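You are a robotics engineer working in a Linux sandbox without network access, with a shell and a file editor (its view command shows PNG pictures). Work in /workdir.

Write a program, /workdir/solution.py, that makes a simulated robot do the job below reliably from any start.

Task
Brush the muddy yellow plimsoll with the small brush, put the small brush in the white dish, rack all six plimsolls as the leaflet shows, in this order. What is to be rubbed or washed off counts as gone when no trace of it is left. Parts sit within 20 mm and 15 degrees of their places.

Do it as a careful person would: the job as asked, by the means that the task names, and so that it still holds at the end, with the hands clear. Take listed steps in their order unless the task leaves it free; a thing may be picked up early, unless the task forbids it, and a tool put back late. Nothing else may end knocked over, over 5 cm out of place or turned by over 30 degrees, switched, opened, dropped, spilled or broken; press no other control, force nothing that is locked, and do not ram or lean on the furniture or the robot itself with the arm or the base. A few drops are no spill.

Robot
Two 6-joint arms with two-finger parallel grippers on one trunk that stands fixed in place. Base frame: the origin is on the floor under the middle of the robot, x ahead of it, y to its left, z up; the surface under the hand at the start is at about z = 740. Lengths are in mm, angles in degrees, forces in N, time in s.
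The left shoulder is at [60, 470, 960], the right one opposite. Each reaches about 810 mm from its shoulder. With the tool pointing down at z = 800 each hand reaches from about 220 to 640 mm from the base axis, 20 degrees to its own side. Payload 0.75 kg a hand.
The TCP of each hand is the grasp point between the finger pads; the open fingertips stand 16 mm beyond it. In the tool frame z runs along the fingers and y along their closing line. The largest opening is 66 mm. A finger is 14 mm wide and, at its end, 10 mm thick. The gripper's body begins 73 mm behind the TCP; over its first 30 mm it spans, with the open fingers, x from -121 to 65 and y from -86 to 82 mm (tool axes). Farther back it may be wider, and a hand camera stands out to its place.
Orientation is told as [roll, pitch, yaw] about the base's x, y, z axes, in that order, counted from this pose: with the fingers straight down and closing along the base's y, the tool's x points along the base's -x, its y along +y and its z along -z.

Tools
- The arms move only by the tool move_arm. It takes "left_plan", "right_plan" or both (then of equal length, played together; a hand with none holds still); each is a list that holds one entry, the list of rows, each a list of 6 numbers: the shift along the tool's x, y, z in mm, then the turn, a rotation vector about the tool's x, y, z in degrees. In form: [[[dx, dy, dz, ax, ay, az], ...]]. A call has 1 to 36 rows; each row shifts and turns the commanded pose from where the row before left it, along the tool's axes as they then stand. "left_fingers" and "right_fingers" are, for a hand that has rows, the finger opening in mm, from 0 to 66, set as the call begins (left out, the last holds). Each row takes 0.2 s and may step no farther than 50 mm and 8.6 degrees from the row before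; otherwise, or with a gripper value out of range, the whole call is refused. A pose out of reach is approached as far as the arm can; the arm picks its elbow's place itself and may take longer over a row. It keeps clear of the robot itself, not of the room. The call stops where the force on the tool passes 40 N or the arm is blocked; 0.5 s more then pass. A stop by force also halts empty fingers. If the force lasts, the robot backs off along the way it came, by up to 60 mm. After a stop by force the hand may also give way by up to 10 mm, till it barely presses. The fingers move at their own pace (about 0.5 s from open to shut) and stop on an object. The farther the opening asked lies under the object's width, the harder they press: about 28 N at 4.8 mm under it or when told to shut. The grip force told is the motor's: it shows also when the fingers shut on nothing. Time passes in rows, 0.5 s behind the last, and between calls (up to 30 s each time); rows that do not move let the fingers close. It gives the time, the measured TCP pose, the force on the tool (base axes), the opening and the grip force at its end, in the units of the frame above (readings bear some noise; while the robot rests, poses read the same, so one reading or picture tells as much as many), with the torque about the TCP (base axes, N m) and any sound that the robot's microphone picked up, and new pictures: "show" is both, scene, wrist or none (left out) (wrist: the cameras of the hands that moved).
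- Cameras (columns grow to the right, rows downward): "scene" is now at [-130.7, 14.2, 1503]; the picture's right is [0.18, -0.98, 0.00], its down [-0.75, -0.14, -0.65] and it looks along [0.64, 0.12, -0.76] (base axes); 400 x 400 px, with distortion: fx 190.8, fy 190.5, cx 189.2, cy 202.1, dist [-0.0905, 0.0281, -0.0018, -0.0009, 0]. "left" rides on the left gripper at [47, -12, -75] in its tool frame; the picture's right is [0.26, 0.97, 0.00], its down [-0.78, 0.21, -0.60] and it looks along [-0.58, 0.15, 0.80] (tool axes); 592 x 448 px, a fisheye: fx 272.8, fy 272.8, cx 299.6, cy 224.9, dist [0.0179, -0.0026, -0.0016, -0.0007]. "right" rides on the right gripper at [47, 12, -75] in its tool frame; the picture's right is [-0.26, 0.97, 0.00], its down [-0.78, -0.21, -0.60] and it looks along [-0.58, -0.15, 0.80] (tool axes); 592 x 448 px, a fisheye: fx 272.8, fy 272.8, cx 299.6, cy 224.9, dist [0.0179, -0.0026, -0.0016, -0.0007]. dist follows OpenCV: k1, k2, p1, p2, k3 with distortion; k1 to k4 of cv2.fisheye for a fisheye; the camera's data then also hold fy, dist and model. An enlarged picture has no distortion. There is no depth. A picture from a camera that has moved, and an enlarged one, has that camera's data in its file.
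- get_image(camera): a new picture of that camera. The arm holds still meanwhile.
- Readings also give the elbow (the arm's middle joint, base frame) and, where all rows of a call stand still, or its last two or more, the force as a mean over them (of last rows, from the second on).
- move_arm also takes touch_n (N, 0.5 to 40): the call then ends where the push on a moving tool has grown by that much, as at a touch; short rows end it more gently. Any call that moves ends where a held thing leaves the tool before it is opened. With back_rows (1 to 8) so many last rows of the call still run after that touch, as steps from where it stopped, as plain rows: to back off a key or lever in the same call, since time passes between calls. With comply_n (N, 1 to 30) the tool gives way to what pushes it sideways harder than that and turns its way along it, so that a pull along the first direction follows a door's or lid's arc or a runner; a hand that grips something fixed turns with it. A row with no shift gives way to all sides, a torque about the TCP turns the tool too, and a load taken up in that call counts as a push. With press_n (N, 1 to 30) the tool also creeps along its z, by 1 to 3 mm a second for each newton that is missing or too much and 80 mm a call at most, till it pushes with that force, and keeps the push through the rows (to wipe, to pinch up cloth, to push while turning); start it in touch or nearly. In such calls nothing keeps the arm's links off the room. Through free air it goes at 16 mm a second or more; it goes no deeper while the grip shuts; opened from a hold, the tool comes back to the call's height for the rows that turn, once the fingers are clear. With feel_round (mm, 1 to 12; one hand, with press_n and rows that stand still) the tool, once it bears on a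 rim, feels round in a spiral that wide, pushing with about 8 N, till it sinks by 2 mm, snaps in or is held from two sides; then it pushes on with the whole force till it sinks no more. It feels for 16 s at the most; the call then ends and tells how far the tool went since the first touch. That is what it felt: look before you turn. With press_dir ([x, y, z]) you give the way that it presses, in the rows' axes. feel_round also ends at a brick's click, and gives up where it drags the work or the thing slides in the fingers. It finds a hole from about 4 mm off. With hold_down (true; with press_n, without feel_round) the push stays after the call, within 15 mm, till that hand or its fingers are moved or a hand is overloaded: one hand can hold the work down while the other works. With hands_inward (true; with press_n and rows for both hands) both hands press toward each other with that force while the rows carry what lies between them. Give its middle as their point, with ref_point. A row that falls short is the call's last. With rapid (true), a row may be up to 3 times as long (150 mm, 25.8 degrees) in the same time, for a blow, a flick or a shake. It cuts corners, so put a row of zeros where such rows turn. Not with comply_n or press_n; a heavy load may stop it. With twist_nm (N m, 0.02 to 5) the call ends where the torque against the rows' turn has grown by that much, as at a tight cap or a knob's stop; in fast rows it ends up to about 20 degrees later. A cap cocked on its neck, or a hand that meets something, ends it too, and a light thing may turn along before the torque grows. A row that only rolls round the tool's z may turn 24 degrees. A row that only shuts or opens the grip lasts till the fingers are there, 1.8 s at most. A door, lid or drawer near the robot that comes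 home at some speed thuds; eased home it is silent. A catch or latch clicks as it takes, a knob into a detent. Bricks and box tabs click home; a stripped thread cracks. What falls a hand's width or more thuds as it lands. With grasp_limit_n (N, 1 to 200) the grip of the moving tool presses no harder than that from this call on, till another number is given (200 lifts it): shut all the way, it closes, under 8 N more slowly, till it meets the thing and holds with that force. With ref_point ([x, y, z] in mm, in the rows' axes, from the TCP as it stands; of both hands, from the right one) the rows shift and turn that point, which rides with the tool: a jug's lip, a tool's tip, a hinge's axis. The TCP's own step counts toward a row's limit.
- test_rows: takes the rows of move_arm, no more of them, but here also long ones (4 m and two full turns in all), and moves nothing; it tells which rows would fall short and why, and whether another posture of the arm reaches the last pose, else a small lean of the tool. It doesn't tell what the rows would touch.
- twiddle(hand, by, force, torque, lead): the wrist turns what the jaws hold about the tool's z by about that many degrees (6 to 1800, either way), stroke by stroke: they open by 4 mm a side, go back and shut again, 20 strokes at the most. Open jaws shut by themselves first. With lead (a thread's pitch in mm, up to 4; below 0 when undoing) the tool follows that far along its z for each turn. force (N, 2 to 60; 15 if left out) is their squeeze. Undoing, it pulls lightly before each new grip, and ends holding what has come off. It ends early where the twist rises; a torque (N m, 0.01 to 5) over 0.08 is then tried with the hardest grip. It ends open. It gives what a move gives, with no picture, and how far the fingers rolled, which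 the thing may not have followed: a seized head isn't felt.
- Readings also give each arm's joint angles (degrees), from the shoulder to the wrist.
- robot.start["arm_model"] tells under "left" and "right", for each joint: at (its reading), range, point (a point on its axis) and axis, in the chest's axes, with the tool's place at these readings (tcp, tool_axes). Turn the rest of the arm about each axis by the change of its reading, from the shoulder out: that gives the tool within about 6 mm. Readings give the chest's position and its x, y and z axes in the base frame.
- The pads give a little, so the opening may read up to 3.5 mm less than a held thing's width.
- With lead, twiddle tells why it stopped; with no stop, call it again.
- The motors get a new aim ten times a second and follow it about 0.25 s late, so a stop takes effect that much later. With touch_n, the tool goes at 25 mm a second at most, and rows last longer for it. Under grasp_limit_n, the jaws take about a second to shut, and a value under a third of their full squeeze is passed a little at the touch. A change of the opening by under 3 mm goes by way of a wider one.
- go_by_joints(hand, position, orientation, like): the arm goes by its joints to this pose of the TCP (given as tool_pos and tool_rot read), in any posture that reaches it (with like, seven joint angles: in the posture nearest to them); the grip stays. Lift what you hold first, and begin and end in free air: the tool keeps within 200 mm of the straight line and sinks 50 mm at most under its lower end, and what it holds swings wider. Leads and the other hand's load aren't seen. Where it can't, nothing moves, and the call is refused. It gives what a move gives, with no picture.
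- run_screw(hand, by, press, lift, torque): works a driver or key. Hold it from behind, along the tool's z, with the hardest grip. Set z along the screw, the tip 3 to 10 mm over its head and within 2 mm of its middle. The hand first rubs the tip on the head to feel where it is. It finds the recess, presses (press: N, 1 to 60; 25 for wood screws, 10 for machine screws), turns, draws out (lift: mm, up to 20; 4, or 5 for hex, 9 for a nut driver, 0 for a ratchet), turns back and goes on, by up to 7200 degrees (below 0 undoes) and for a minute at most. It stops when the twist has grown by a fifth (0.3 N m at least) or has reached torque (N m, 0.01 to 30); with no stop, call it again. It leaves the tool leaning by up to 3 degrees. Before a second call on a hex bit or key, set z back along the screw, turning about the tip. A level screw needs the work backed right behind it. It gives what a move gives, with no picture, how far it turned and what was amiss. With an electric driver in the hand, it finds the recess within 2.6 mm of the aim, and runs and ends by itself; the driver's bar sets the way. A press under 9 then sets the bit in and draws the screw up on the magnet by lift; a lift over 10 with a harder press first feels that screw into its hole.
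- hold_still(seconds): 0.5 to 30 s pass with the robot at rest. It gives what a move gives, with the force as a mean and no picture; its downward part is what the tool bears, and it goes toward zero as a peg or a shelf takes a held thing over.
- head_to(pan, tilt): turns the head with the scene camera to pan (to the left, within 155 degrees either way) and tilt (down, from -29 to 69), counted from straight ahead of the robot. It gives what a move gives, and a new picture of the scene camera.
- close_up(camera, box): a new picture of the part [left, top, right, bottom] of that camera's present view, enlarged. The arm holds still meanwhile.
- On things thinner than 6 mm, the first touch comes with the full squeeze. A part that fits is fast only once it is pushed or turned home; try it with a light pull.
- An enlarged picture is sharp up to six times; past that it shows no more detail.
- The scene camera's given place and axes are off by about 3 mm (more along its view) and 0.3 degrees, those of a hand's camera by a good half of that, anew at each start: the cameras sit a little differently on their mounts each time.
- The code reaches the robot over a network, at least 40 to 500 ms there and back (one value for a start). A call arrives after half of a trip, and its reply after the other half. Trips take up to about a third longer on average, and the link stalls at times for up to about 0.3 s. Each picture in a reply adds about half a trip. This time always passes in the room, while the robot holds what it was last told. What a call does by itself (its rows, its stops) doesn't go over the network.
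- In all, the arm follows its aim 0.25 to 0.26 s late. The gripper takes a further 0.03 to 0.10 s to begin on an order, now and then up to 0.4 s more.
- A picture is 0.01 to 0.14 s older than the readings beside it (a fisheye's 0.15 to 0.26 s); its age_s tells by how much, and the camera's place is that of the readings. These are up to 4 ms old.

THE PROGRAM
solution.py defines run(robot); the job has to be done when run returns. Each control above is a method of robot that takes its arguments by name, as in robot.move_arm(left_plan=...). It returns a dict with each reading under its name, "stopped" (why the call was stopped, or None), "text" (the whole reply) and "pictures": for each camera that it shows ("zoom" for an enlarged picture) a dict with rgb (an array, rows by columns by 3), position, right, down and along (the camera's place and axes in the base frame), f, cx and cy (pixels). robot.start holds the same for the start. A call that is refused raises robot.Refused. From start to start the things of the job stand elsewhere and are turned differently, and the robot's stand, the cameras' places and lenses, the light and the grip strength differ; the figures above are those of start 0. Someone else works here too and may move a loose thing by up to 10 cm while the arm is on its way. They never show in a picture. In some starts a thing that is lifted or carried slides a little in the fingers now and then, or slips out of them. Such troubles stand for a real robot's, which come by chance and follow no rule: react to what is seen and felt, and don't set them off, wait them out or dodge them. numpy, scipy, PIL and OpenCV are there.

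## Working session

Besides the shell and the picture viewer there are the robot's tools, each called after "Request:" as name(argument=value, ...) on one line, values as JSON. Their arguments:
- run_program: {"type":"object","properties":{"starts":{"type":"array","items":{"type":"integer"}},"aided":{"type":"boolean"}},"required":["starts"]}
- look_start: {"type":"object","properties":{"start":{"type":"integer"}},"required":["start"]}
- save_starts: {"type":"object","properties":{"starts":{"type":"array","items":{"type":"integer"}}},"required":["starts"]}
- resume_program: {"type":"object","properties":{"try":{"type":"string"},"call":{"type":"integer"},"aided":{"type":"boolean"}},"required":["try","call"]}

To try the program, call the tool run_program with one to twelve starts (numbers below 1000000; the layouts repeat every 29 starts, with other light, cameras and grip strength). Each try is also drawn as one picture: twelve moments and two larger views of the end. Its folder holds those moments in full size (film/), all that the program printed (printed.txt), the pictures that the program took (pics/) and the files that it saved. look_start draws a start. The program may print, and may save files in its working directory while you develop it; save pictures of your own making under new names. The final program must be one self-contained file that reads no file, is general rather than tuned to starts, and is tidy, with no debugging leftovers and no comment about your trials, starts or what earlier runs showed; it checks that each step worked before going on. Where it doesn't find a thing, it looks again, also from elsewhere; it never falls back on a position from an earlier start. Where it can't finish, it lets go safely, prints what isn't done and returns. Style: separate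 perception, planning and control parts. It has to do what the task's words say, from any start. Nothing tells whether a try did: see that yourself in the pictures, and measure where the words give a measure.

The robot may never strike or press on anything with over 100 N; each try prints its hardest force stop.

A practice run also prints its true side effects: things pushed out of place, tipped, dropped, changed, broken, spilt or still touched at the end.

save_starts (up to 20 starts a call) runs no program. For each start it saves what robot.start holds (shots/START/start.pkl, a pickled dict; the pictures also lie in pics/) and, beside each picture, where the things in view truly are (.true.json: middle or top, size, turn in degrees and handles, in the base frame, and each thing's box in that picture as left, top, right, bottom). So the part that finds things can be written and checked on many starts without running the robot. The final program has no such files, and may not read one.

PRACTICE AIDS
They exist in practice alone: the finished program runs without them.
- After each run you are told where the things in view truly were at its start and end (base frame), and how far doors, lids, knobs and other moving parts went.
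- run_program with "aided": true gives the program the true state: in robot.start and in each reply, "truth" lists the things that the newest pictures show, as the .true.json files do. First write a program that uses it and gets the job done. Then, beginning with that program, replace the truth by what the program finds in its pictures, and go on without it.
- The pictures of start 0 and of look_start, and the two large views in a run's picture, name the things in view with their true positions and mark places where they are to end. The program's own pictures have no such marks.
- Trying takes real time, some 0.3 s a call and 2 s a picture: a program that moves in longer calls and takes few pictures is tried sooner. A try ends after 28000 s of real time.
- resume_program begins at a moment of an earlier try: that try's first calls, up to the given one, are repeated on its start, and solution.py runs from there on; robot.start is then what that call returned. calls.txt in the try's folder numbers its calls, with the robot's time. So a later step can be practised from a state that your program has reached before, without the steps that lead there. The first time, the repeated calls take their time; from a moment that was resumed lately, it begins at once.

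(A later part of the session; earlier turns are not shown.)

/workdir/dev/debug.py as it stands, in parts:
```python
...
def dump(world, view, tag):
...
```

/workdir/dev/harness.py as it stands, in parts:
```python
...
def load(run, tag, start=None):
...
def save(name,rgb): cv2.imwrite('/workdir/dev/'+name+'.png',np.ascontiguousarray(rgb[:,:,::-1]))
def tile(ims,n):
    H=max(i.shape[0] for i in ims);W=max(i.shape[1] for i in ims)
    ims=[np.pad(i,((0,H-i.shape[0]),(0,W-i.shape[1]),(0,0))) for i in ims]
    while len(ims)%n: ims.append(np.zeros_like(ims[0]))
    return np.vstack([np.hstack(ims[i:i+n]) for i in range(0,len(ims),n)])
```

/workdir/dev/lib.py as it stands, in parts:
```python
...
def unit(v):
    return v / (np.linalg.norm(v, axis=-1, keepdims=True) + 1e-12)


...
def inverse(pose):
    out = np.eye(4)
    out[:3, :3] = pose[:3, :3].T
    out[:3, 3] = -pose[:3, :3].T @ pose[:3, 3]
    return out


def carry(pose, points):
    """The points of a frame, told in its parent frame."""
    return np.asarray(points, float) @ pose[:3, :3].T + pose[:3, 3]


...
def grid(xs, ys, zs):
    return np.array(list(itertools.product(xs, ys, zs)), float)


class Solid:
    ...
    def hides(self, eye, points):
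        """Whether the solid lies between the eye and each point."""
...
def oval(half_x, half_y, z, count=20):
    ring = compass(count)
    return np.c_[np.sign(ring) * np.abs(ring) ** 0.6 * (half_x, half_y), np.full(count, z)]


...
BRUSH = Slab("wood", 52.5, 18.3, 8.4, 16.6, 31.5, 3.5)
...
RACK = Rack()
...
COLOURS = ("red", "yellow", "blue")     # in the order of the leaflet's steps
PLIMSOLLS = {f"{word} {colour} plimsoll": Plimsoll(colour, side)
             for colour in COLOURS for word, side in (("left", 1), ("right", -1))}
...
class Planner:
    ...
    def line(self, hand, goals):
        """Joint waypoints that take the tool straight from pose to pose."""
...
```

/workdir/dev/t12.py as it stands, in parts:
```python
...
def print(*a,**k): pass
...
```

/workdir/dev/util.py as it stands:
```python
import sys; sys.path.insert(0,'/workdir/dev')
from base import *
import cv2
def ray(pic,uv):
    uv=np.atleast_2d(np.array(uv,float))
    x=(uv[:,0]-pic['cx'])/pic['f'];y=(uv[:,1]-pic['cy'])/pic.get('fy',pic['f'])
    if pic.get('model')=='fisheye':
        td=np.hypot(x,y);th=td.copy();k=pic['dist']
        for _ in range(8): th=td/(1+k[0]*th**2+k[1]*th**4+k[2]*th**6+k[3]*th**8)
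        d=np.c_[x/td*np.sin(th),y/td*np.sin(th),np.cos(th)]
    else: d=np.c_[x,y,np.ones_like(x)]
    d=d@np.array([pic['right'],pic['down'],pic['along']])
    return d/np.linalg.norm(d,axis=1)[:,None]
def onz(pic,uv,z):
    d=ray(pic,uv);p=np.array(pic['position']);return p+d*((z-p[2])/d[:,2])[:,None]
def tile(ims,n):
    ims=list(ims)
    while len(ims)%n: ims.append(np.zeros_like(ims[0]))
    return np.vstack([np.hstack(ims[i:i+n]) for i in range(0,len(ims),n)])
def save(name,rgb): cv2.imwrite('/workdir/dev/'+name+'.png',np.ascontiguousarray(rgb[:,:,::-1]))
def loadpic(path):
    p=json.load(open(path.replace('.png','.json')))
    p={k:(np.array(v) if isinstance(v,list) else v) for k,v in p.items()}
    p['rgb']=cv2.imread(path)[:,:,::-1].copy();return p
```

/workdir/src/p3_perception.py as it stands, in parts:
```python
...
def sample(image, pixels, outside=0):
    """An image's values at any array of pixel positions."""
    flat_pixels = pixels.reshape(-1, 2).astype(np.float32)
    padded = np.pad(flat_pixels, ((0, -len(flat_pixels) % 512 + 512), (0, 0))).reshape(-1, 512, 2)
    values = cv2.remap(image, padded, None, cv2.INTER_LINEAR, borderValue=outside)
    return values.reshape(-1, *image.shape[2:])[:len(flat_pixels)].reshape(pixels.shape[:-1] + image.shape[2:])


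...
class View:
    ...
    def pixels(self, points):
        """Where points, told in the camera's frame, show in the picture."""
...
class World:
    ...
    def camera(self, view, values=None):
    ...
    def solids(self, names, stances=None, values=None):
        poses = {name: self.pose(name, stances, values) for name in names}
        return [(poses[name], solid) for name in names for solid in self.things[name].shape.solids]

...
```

View /workdir/dev/m.png

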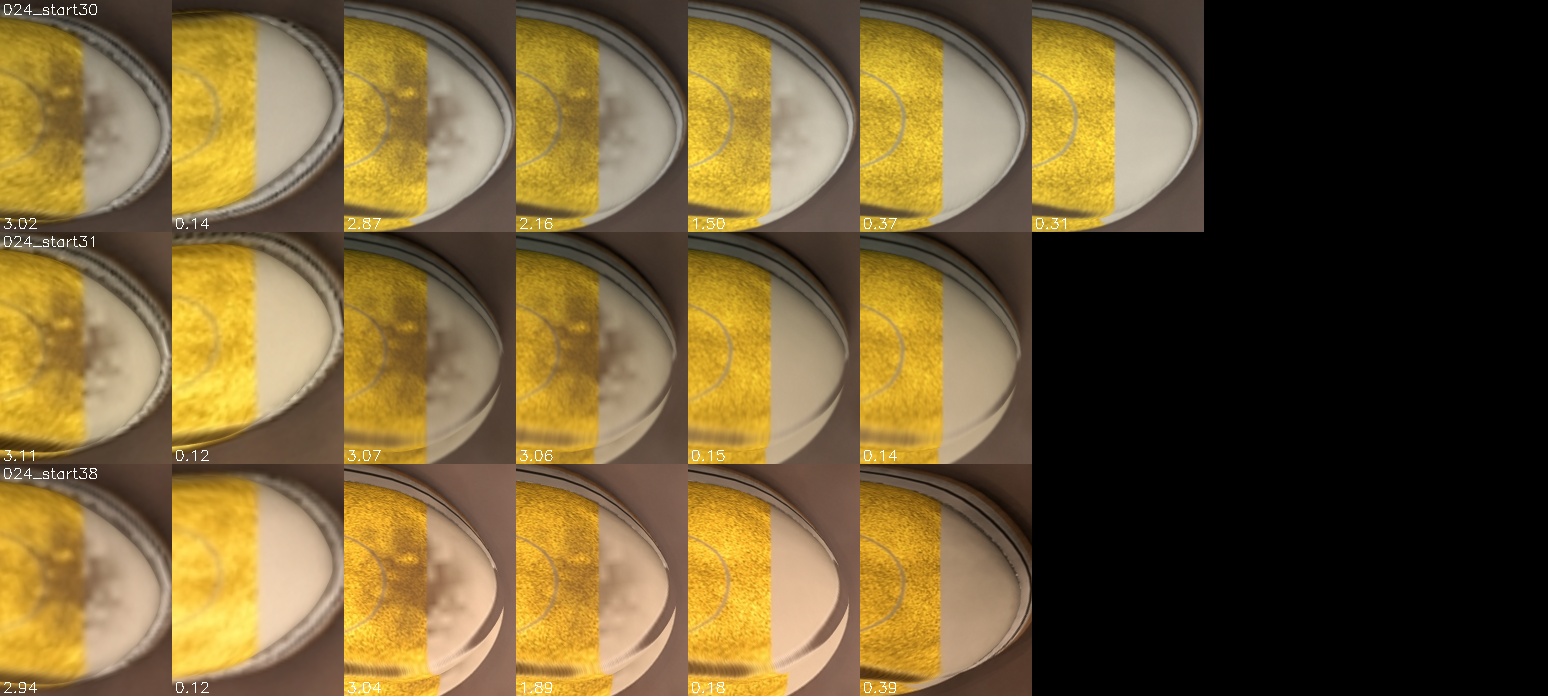

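```bash
cd /workdir; cat dev/sheet.py; python dev/sheet.py runs/024_start30 17 18 19 30; cp dev/m.png dev/m2.png; python dev/sheet.py runs/024_start31 51 52 53 54 55 228; sed -n '/^LEG brush from (343,105/,/^STOCK/p' runs/024_start31/printed.txt | cut -c1-200 | head -70
```

```text
import sys; sys.path.insert(0,'/workdir/dev')
from util import *
import glob
run=glob.glob(f'/workdir/runs/{int(sys.argv[1]):03d}_*')[int(os.environ.get('K',0))] if sys.argv[1].isdigit() else sys.argv[1]
ims=[]
for a in sys.argv[2:]:
    f=f'{run}/obs{int(a):03d}.jpg' if a.isdigit() else sorted(glob.glob(f'{run}/{a}*'))[-1]
    im=cv2.imread(f)[:,:,::-1];k=min(592/im.shape[1],448/im.shape[0]);im=cv2.resize(im,None,fx=k,fy=k)
    c=np.zeros((448,592,3),np.uint8);c[:im.shape[0],:im.shape[1]]=im;cv2.putText(c,a,(3,14),0,.5,(255,255,0));ims.append(c)
save('m',tile(ims,min(3,len(ims))))
LEG brush from (343,105,108 y120 t10) right cost 0.0 final True to (423,-257,4 y-179 t1) grasp x -3 axis [ 0.4 -0.1 -0.9] [0s]
  #109 t300 right rows 17 pos [431.4, -254.9, 843.1] F [2.3, 0.6, 3.3] w 34.7 g 29.4 
     miss [ 1.9 -0.4 -0.8] q [  24.   36.   81.   12.   82. -166.] run [  0.    2.6  32.2   0.1  -4.1 -91.4] lag [-0.05 -0.08 -0.52  0.05  0.33 -0.28]
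  #110 t302 right rows 1 pos [431.2, -255.1, 842.8] F [1.9, 0.3, 3.0] w 34.7 g 29.6 
  obs 51 right dish:29/29 lrp:9/11 lyp:23/30 ryp:6/16 lbp:40/43 brush:31/33 grip [ 0.3 -0.2 -2.6  3.1  1.2  0.6]
  #111 t305 right rows 7 pos [430.0, -254.6, 804.1] F [1.7, -0.1, 3.5] w 34.7 g 29.4 
     miss [ 1.  -0.2  0.3] q [  24.   41.   82.   13.   78. -167.] run [ 0.1  4.2  0.9  0.4 -4.2 -1.1] lag [ 0.03 -0.18 -0.25  0.4  -0.06 -0.08]
  #112 t306 right rows 1 pos [429.8, -254.7, 803.9] F [1.8, 0.3, 2.1] w 34.7 g 29.2 
  obs 52 right dish:23/24 lbp:30/34 brush:33/33 grip [ 0.4 -0.5 -3.   3.1  1.1  0.6]
  #113 t308 right rows 6 pos [430.0, -254.5, 781.2] F [1.3, 0.3, 1.9] w 34.7 g 28.8 
     miss [ 0.8 -0.   0.2] q [  24.   43.   82.   13.   75. -168.] run [ 0.1  2.4  0.5  0.1 -2.9 -0.5] lag [ 0.15 -0.23 -0.16  0.25 -0.13  0.13]
  #114 t310 right rows 6 pos [429.7, -254.4, 773.7] F [1.0, 0.9, 4.5] w 34.7 g 28.9 
     miss [ 0.5 -0.   0.7] q [  24.   44.   82.   13.   74. -168.] run [ 0.1  0.8  0.2 -0.  -1.   0.1] lag [ 0.24 -0.17 -0.27  0.11 -0.19  0.33]
  #115 t312 right rows 4 pos [429.5, -254.3, 773.2] F [1.3, 0.3, 2.7] w 46.6 g 0.0 
  #116 t317 right rows 18 pos [447.4, -277.1, 772.2] F [11.4, 4.2, -4.6] w 46.6 g 0.1 
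     miss [ 0.   0.4 -1.5] q [  19.   43.   85.   18.   70. -156.] run [-5.6 -1.4  2.8  4.7 -4.1 11.5] lag [-0.09 -1.73 -0.26  0.14 -0.02  0.25]
  #117 t320 right rows 10 pos [449.1, -279.0, 840.4] F [1.3, -0.3, -5.9] w 46.6 g 0.1 
     miss [ 1.7 -1.2 -1.8] q [  19.   36.   83.   17.   79. -153.] run [-0.  -7.6 -1.3 -0.9  8.5  2.7] lag [ 0.05 -1.91 -0.88  0.06  0.1   0.19]
  #118 t321 right rows 1 pos [449.4, -279.0, 840.8] F [0.8, 0.7, -5.1] w 46.6 g 0.1 
  obs 53 right rack:29/36 dish:10/81 lrp:37/47 rbp:10/13 brush:2/60
NEAR obs53 brush least 0.62 False (424,-257,4 y-179 t0) [0.6s]
  search 13 right dish (211,-15,-0 y-40 t0) [1.1s]
  search 14 right brush (427,-277,-0 y-6 t0) [0.8s]
trouble: not where it was: the dish and the brush
  #119 t330 right rows 26 pos [254.3, -551.5, 1083.5] F [3.8, -1.7, 3.0] w 65.7 g 0.0 
     miss [-0.3 -0.8  3.4] q [-23. -27. 111.   0.  97. -28.] run [-41.4 -62.2  28.6 -16.5  18.3 125.2] lag [ 0.15 -0.59  0.   -0.07  0.09  0.34]
  obs 54 scene rack:17/17 lrp:89/89 lbp:40/40 dish:0/49 brush:34/60
  obs 55 scene rack:71/76 rrp:80/89 ryp:57/64 rbp:48/48
  obs 56 scene rack:81/82 lyp:83/85 ryp:81/87 lbp:48/53 dish:0/25
  obs 57 scene rack:103/108 rrp:64/69 lyp:83/85 ryp:80/87
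  obs 58 scene rack:62/63 lrp:25/25 lyp:41/43 lbp:79/84 dish:0/69
  obs 59 scene rack:20/20 rrp:49/56 rbp:87/98
  obs 60 scene lrp:36/36 lyp:24/26 lbp:39/43 dish:0/94
  obs 61 scene lrp:89/89 brush:58/60
  search 15 scene dish none [1.2s]
  obs 62 scene rack:133/133
  #130 t346 right rows 21 pos [199.3, -75.4, 965.6] F [-2.2, -6.8, -0.8] w 65.7 g 0.1 
     miss [-0.3 -0.3  2.1] q [70. 15. 89.  2. 79. -7.] run [ 93.2  41.6 -22.3   0.6 -19.   21.2] lag [ 0.43 -0.06 -0.87 -0.26 -0.49  0.29]
  #131 t347 right rows 1 pos [199.3, -75.1, 965.7] F [-3.0, -7.5, -0.5] w 65.7 g 0.1 
  obs 63 right rack:147/161 lrp:85/85 rrp:54/85 lyp:39/80 ryp:37/79 lbp:39/49 rbp:68/83 brush:30/32
  search 16 right dish none [1.1s]
  #132 t352 right rows 11 pos [199.6, -74.3, 928.3] F [1.7, 3.5, 2.5] w 65.7 g 0.0 
     miss [ 0.2  0.3 -0.5] q [ 70.  17.  93.   1.  72. -57.] run [  0.3   2.1   4.3  -0.6  -6.4 -50. ] lag [ 0.29 -0.25 -0.08 -0.   -0.32 -0.1 ]
  #133 t353 right rows 1 pos [199.1, -74.3, 928.1] F [1.1, 0.0, 3.3] w 65.7 g 0.0 
  obs 64 right rack:76/79 lrp:32/34 lbp:75/82
  search 17 right dish none [1.0s]
  #134 t360 right rows 18 pos [198.5, -74.8, 926.1] F [-0.3, -1.4, 0.9] w 65.7 g 0.1 
     miss [-0.9 -0.5 -2.7] q [70. 17. 93.  1. 72. 43.] run [ -0.1  -0.1  -0.    0.1   0.  100. ] lag [ 0.1  -0.32 -0.56  0.05  0.16 -0.16]
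  #135 t361 right rows 1 pos [198.5, -74.8, 926.0] F [0.3, -1.8, 0.5] w 65.7 g 0.1 
  obs 65 right rack:85/114 lrp:45/45 lbp:69/78
  search 18 right dish (684,43,0 y-92 t0) [1.0s]
STOCK rack(529,196,-0 y-0 t0) leaflet(691,180,0 y-5 t1) lrp(339,-147,-0 y-10 t0) rrp(357,392,-0 y179 t0) lyp(327,154,1 y-137 t0) ryp(357,248,0 y177 t0) lbp(334,18,-0 y174 t0) rbp(434,583,-0 y25 t0) br
```

View /workdir/dev/m2.png

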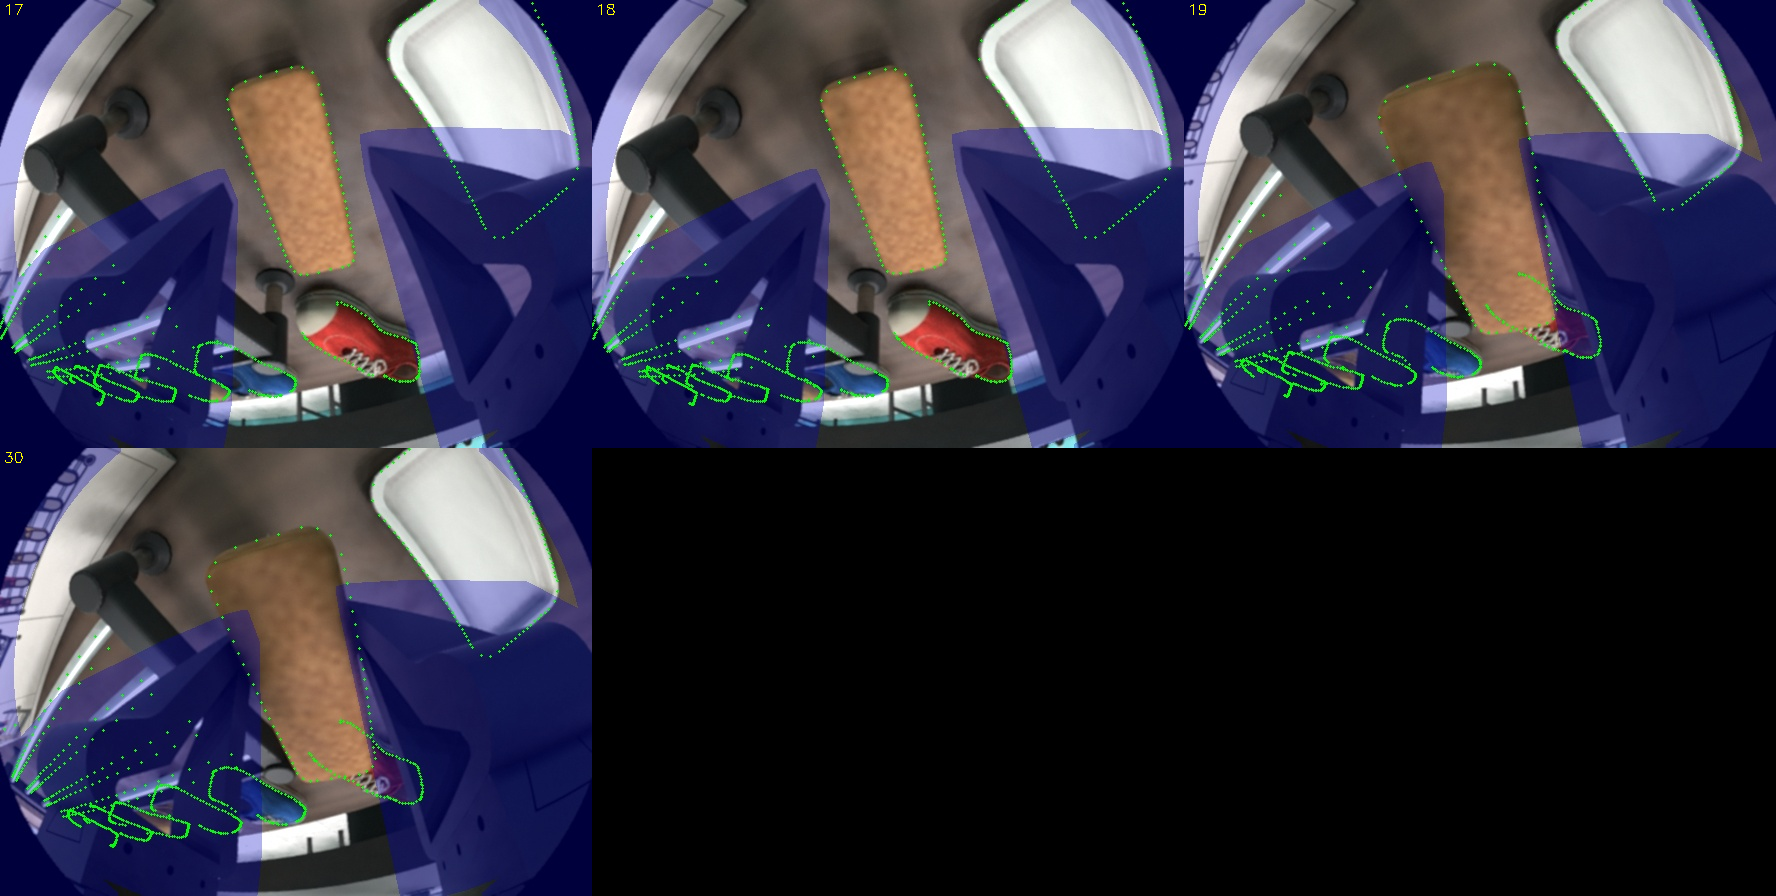

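View /workdir/dev/m.png

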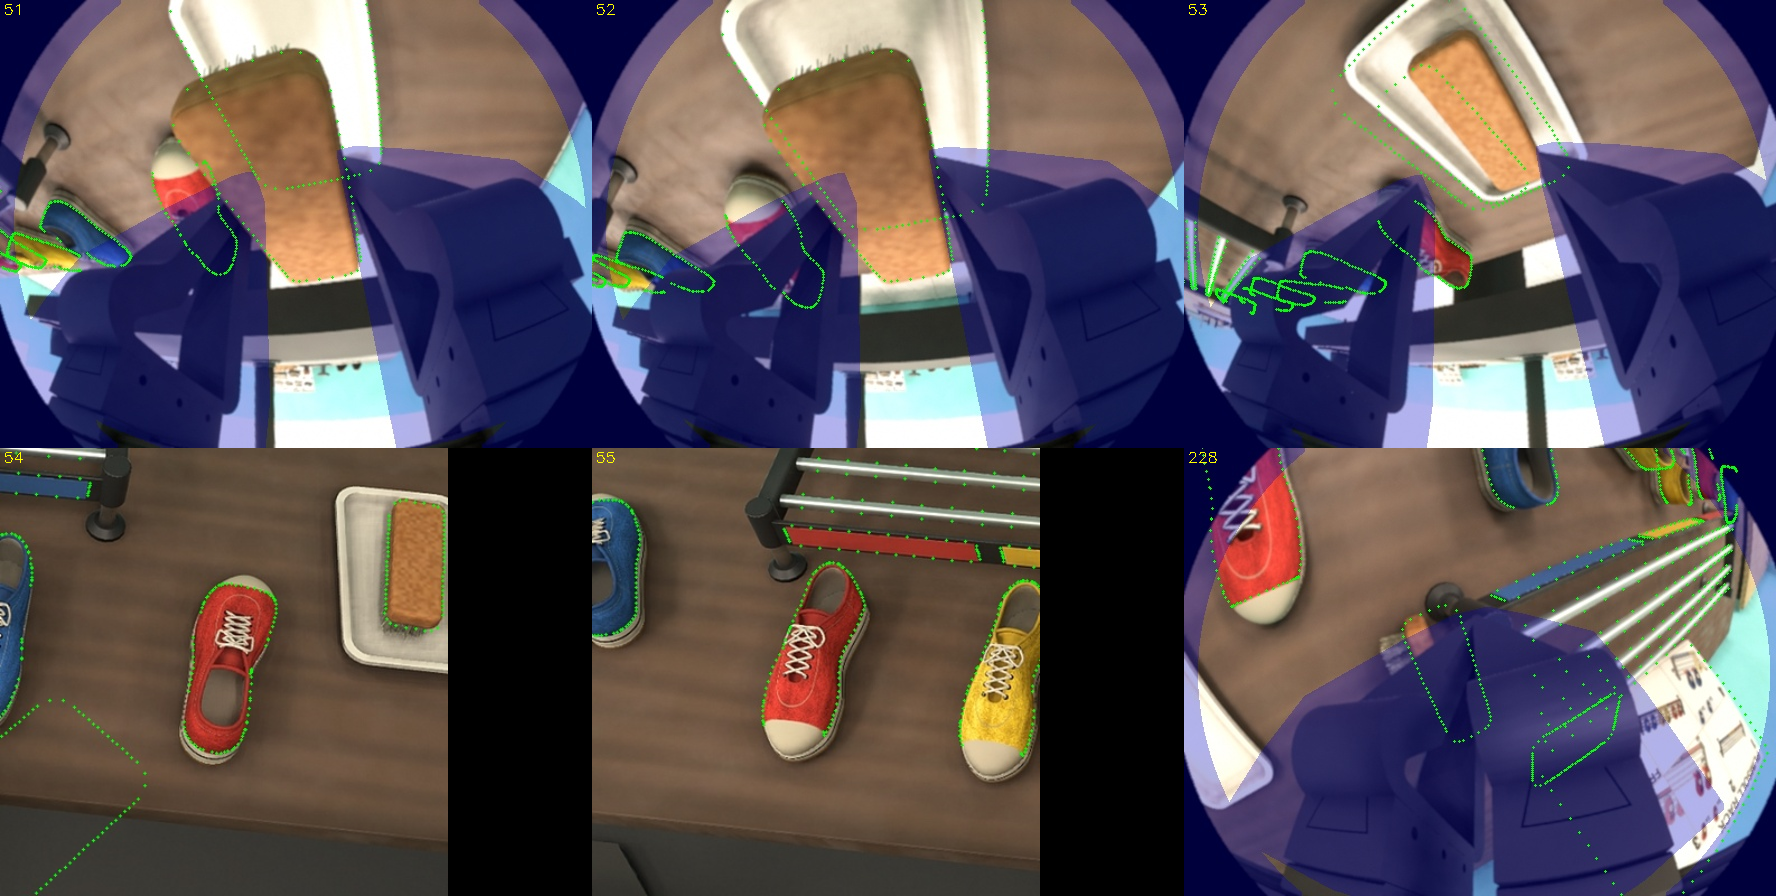

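```bash
cd /workdir; cat > dev/t24.py <<'EOF'
exec(open('/workdir/dev/harness.py').read())
ims=[]
for run,start,k in [(24,30,17),(24,30,19),(24,30,30),(24,31,51),(24,31,269),(24,38,82)]:
    w,v=load(run,k,start)
    rgb=cv2.GaussianBlur(v.rgb.astype(np.float32),(0,0),.7)+1
    r,g,b=np.moveaxis(rgb,-1,0)
    table = (abs(r / g - 1.32) < 0.17) & (abs(g / b - 1.27) < 0.17) & (r > 55) & (r < 170)
    print(start,k,table.mean(),np.median(rgb[table],axis=0))
    ims+= [v.rgb,np.dstack([v.tints['wood']*255,table*90,v.tints['blue']*255]).astype(np.uint8)]
save('m',tile([cv2.resize(i,None,fx=.75,fy=.75) for i in ims],4))
EOF
python dev/t24.py
```

```text
30 17 0.029119660955598457 [99.5 83.6 72.5]
30 19 0.08624291143822393 [120.8  90.7  70.8]
30 30 0.08709127654440155 [120.7  90.3  71.5]
31 51 0.21623506877413126 [147.6 118.1  95.9]
31 269 0.3284190999034749 [114.1  91.4  72.7]
38 82 0.17894470921814673 [139.1 111.7  91.2]
```

View /workdir/dev/m.png

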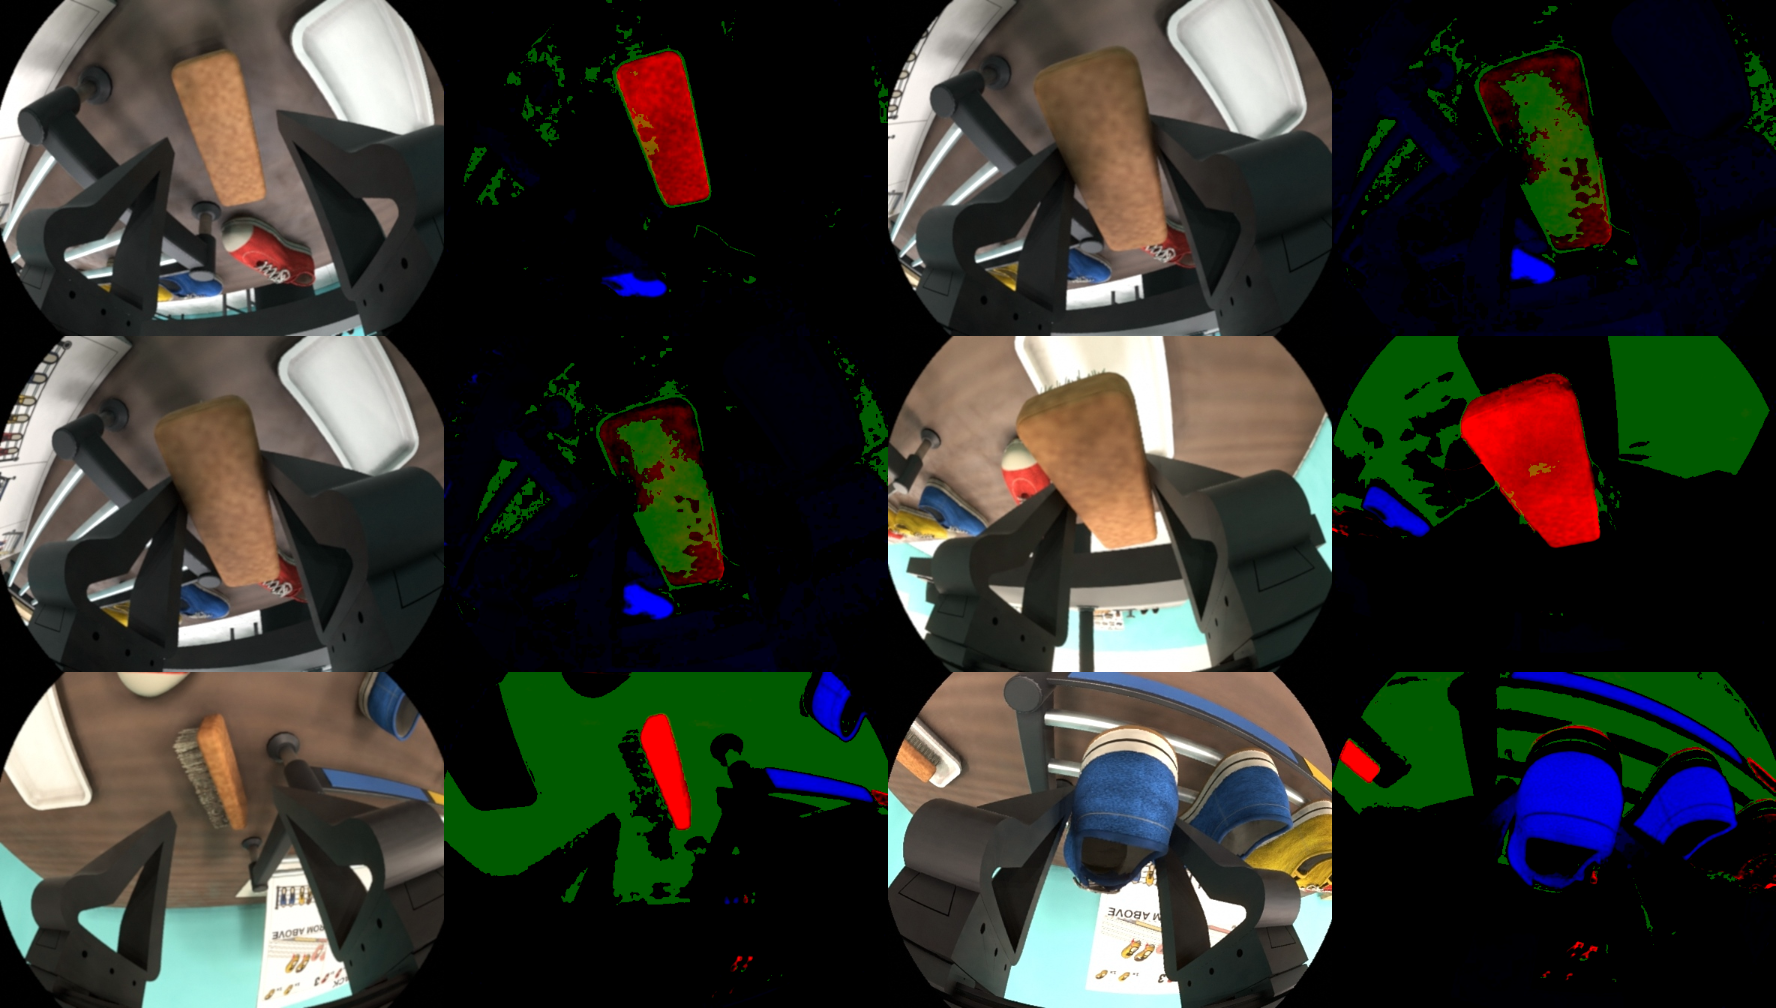

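```bash
cd /workdir; cat > dev/t25.py <<'EOF'
exec(open('/workdir/dev/harness.py').read())
import os
def colour(w,v,pts,but=()):
    cam=w.camera(v);loc=carry(inverse(cam),pts);ok=unit(loc)[:,2]>0.3
    px=v.pixels(loc);ok&=sample(v.covered,px,1)==0
    for pose,solid in w.solids([n for n in w.things if n not in but],v.stances):
        if ok.any(): ok[ok]=~solid.hides(carry(inverse(pose),cam[:3,3]),carry(inverse(pose),pts[ok]))
    return np.median(sample(cv2.GaussianBlur(v.rgb,(0,0),.7),px[ok]),axis=0) if ok.sum()>5 else np.full(3,np.nan)
rows=[]
for d in sorted(glob.glob('/workdir/runs/0[12]*')):
    run,start=int(d.split('/')[-1][:3]),int(d.split('start')[1])
    fs=sorted(glob.glob(d+'/obs*.pkl'))
    if run==24 and start==31: fs=fs[:52]
    for f in fs[8::max(1,len(fs)//40)]:
        try: w,v=load(run,f[-10:-4],start)
        except Exception as e: continue
        if 'rack' not in w.things or 'dish' not in w.things or 'brush' not in w.things: continue
        t=colour(w,v,grid(np.arange(220,640,20),np.arange(-380,600,20),[740]))
        wood=colour(w,v,carry(w.pose('brush',v.stances),BRUSH.marks[0][2]),['brush','dish'])
        dish=colour(w,v,carry(w.pose('dish'),oval(60,34,6)),['dish'])
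        steel=colour(w,v,carry(w.pose('rack'),grid(RACK.BARS_X,np.linspace(-220,220,23),[RACK.BAR_Z])),['rack'])
        cs=[colour(w,v,np.vstack([carry(w.pose(n,v.stances),PLIMSOLLS[n].marks[0][2]) for n in PLIMSOLLS if c in n and n in w.things]),[n for n in PLIMSOLLS if c in n]) for c in COLOURS]
        rows.append((start,v.camera,v.fisheye,np.array([t,wood,dish,steel,*cs]),f))
pickle.dump(rows,open('/workdir/dev/colours.pkl','wb'));print(len(rows))
EOF
OMP_NUM_THREADS=1 python dev/t25.py; cat > dev/t26.py <<'EOF'
import pickle,numpy as np,matplotlib;matplotlib.use('Agg');import matplotlib.pyplot as P
rows=pickle.load(open('/workdir/dev/colours.pkl','rb'))
C=np.array([r[3] for r in rows]);hand=np.array([r[1]!='scene' for r in rows])
L=np.log(C+1);u=L[...,0]-L[...,1];v=L[...,1]-L[...,2]
f,a=P.subplots(1,3,figsize=(19,8))
for k,(n,c) in enumerate(zip('table wood dish steel red yellow blue'.split(),'brown orange gray black red y blue'.split())):
    for ax,p in zip(a,(0,.5,1)):
        ax.scatter((u[:,k]-p*(u[:,0]-.2))[hand],(v[:,k]-p*(v[:,0]-.18))[hand],c=c,s=5);ax.scatter((u[:,k]-p*(u[:,0]-.2))[~hand],(v[:,k]-p*(v[:,0]-.18))[~hand],c=c,s=15,marker='x');ax.set_xlim(-.3,.8);ax.set_ylim(-.3,1);ax.grid(True)
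P.tight_layout();P.savefig('/workdir/dev/m.png',dpi=90)
EOF
python dev/t26.py
```

```text
645Traceback (most recent call last):
  File "/workdir/dev/t26.py", line 1, in <module>
    import pickle,numpy as np,matplotlib;matplotlib.use('Agg');import matplotlib.pyplot as P
    ^^^^^^^^^^^^^^^^^^^^^^^^^^^^^^^^^^^^
ModuleNotFoundError: No module named 'matplotlib'
```

```bash
cd /workdir; cat > dev/t26.py <<'EOF'
import pickle,numpy as np,cv2
rows=pickle.load(open('/workdir/dev/colours.pkl','rb'))
C=np.array([r[3] for r in rows]);hand=np.array([r[1]!='scene' for r in rows])
L=np.log(C+1);u=L[...,0]-L[...,1];v=L[...,1]-L[...,2]
ims=[]
for p in (0,.5,1):
    im=np.full((720,600,3),255,np.uint8)
    px=lambda a,b:(int((a+.3)*550),int(720-(b+.3)*550))
    for t in np.arange(-.2,1,.2): cv2.line(im,px(t,-1),px(t,2),(220,220,220));cv2.line(im,px(-1,t),px(2,t),(220,220,220));cv2.putText(im,f'{t:.1f}',px(t,-.29),0,.4,0);cv2.putText(im,f'{t:.1f}',px(-.3,t),0,.4,0)
    for k,c in enumerate([(0,120,0),(0,140,255),(150,150,150),(0,0,0),(0,0,255),(0,200,200),(255,0,0)]):
        for i in range(len(C)):
            a,b=u[i,k]-p*(u[i,0]-.2),v[i,k]-p*(v[i,0]-.18)
            if np.isfinite(a+b): cv2.circle(im,px(a,b),2 if hand[i] else 3,c,-1 if hand[i] else 1)
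    ims.append(im)
cv2.imwrite('/workdir/dev/m.png',np.hstack(ims))
np.set_printoptions(precision=2,suppress=True)
for k,n in enumerate('table wood dish steel red yellow blue'.split()): print(n,np.nanpercentile(C[hand,k,1],[1,10,50,90,99]),np.nanpercentile(C[~hand,k,1],[1,10,50,90,99]),np.nanpercentile(u[:,k],[1,10,50,90,99]),np.nanpercentile(v[:,k],[1,10,50,90,99]))
EOF
python dev/t26.py
```

```text
table [ 59.78  70.    91.   113.1  137.27] [55.43 62.   74.   85.   96.18] [0.12 0.17 0.22 0.27 0.31] [0.06 0.11 0.19 0.24 0.27]
wood [ 52.35  77.5  119.   156.   179.25] [ 97.64 104.3  113.   127.5  136.94] [0.19 0.34 0.4  0.45 0.49] [0.26 0.39 0.49 0.55 0.58]
dish [ 13.6 159.  213.5 250.  255. ] [175.19 176.45 189.   204.15 205.91] [-0.01  0.    0.03  0.1   0.2 ] [0.01 0.04 0.08 0.12 0.18]
steel [128.16 171.4  223.5  248.   253.  ] [179.92 195.2  228.5  244.   246.12] [-0.1  -0.04 -0.01  0.02  0.05] [-0.01  0.    0.03  0.06  0.09]
red [ 32.63  44.    62.    80.8  113.74] [37.09 44.   53.   65.   74.81] [0.36 0.73 0.95 1.1  1.19] [0.06 0.1  0.17 0.22 0.26]
yellow [ 68.81  93.   123.25 169.3  206.15] [ 86.    99.8  119.   137.4  162.08] [0.11 0.17 0.23 0.28 0.34] [0.34 0.7  0.9  1.13 1.37]
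blue [ 43.37  58.7   79.   110.45 128.26] [ 48.  62.  75.  96. 106.] [-0.6  -0.5  -0.34 -0.12 -0.05] [-0.53 -0.44 -0.34 -0.24 -0.11]
```

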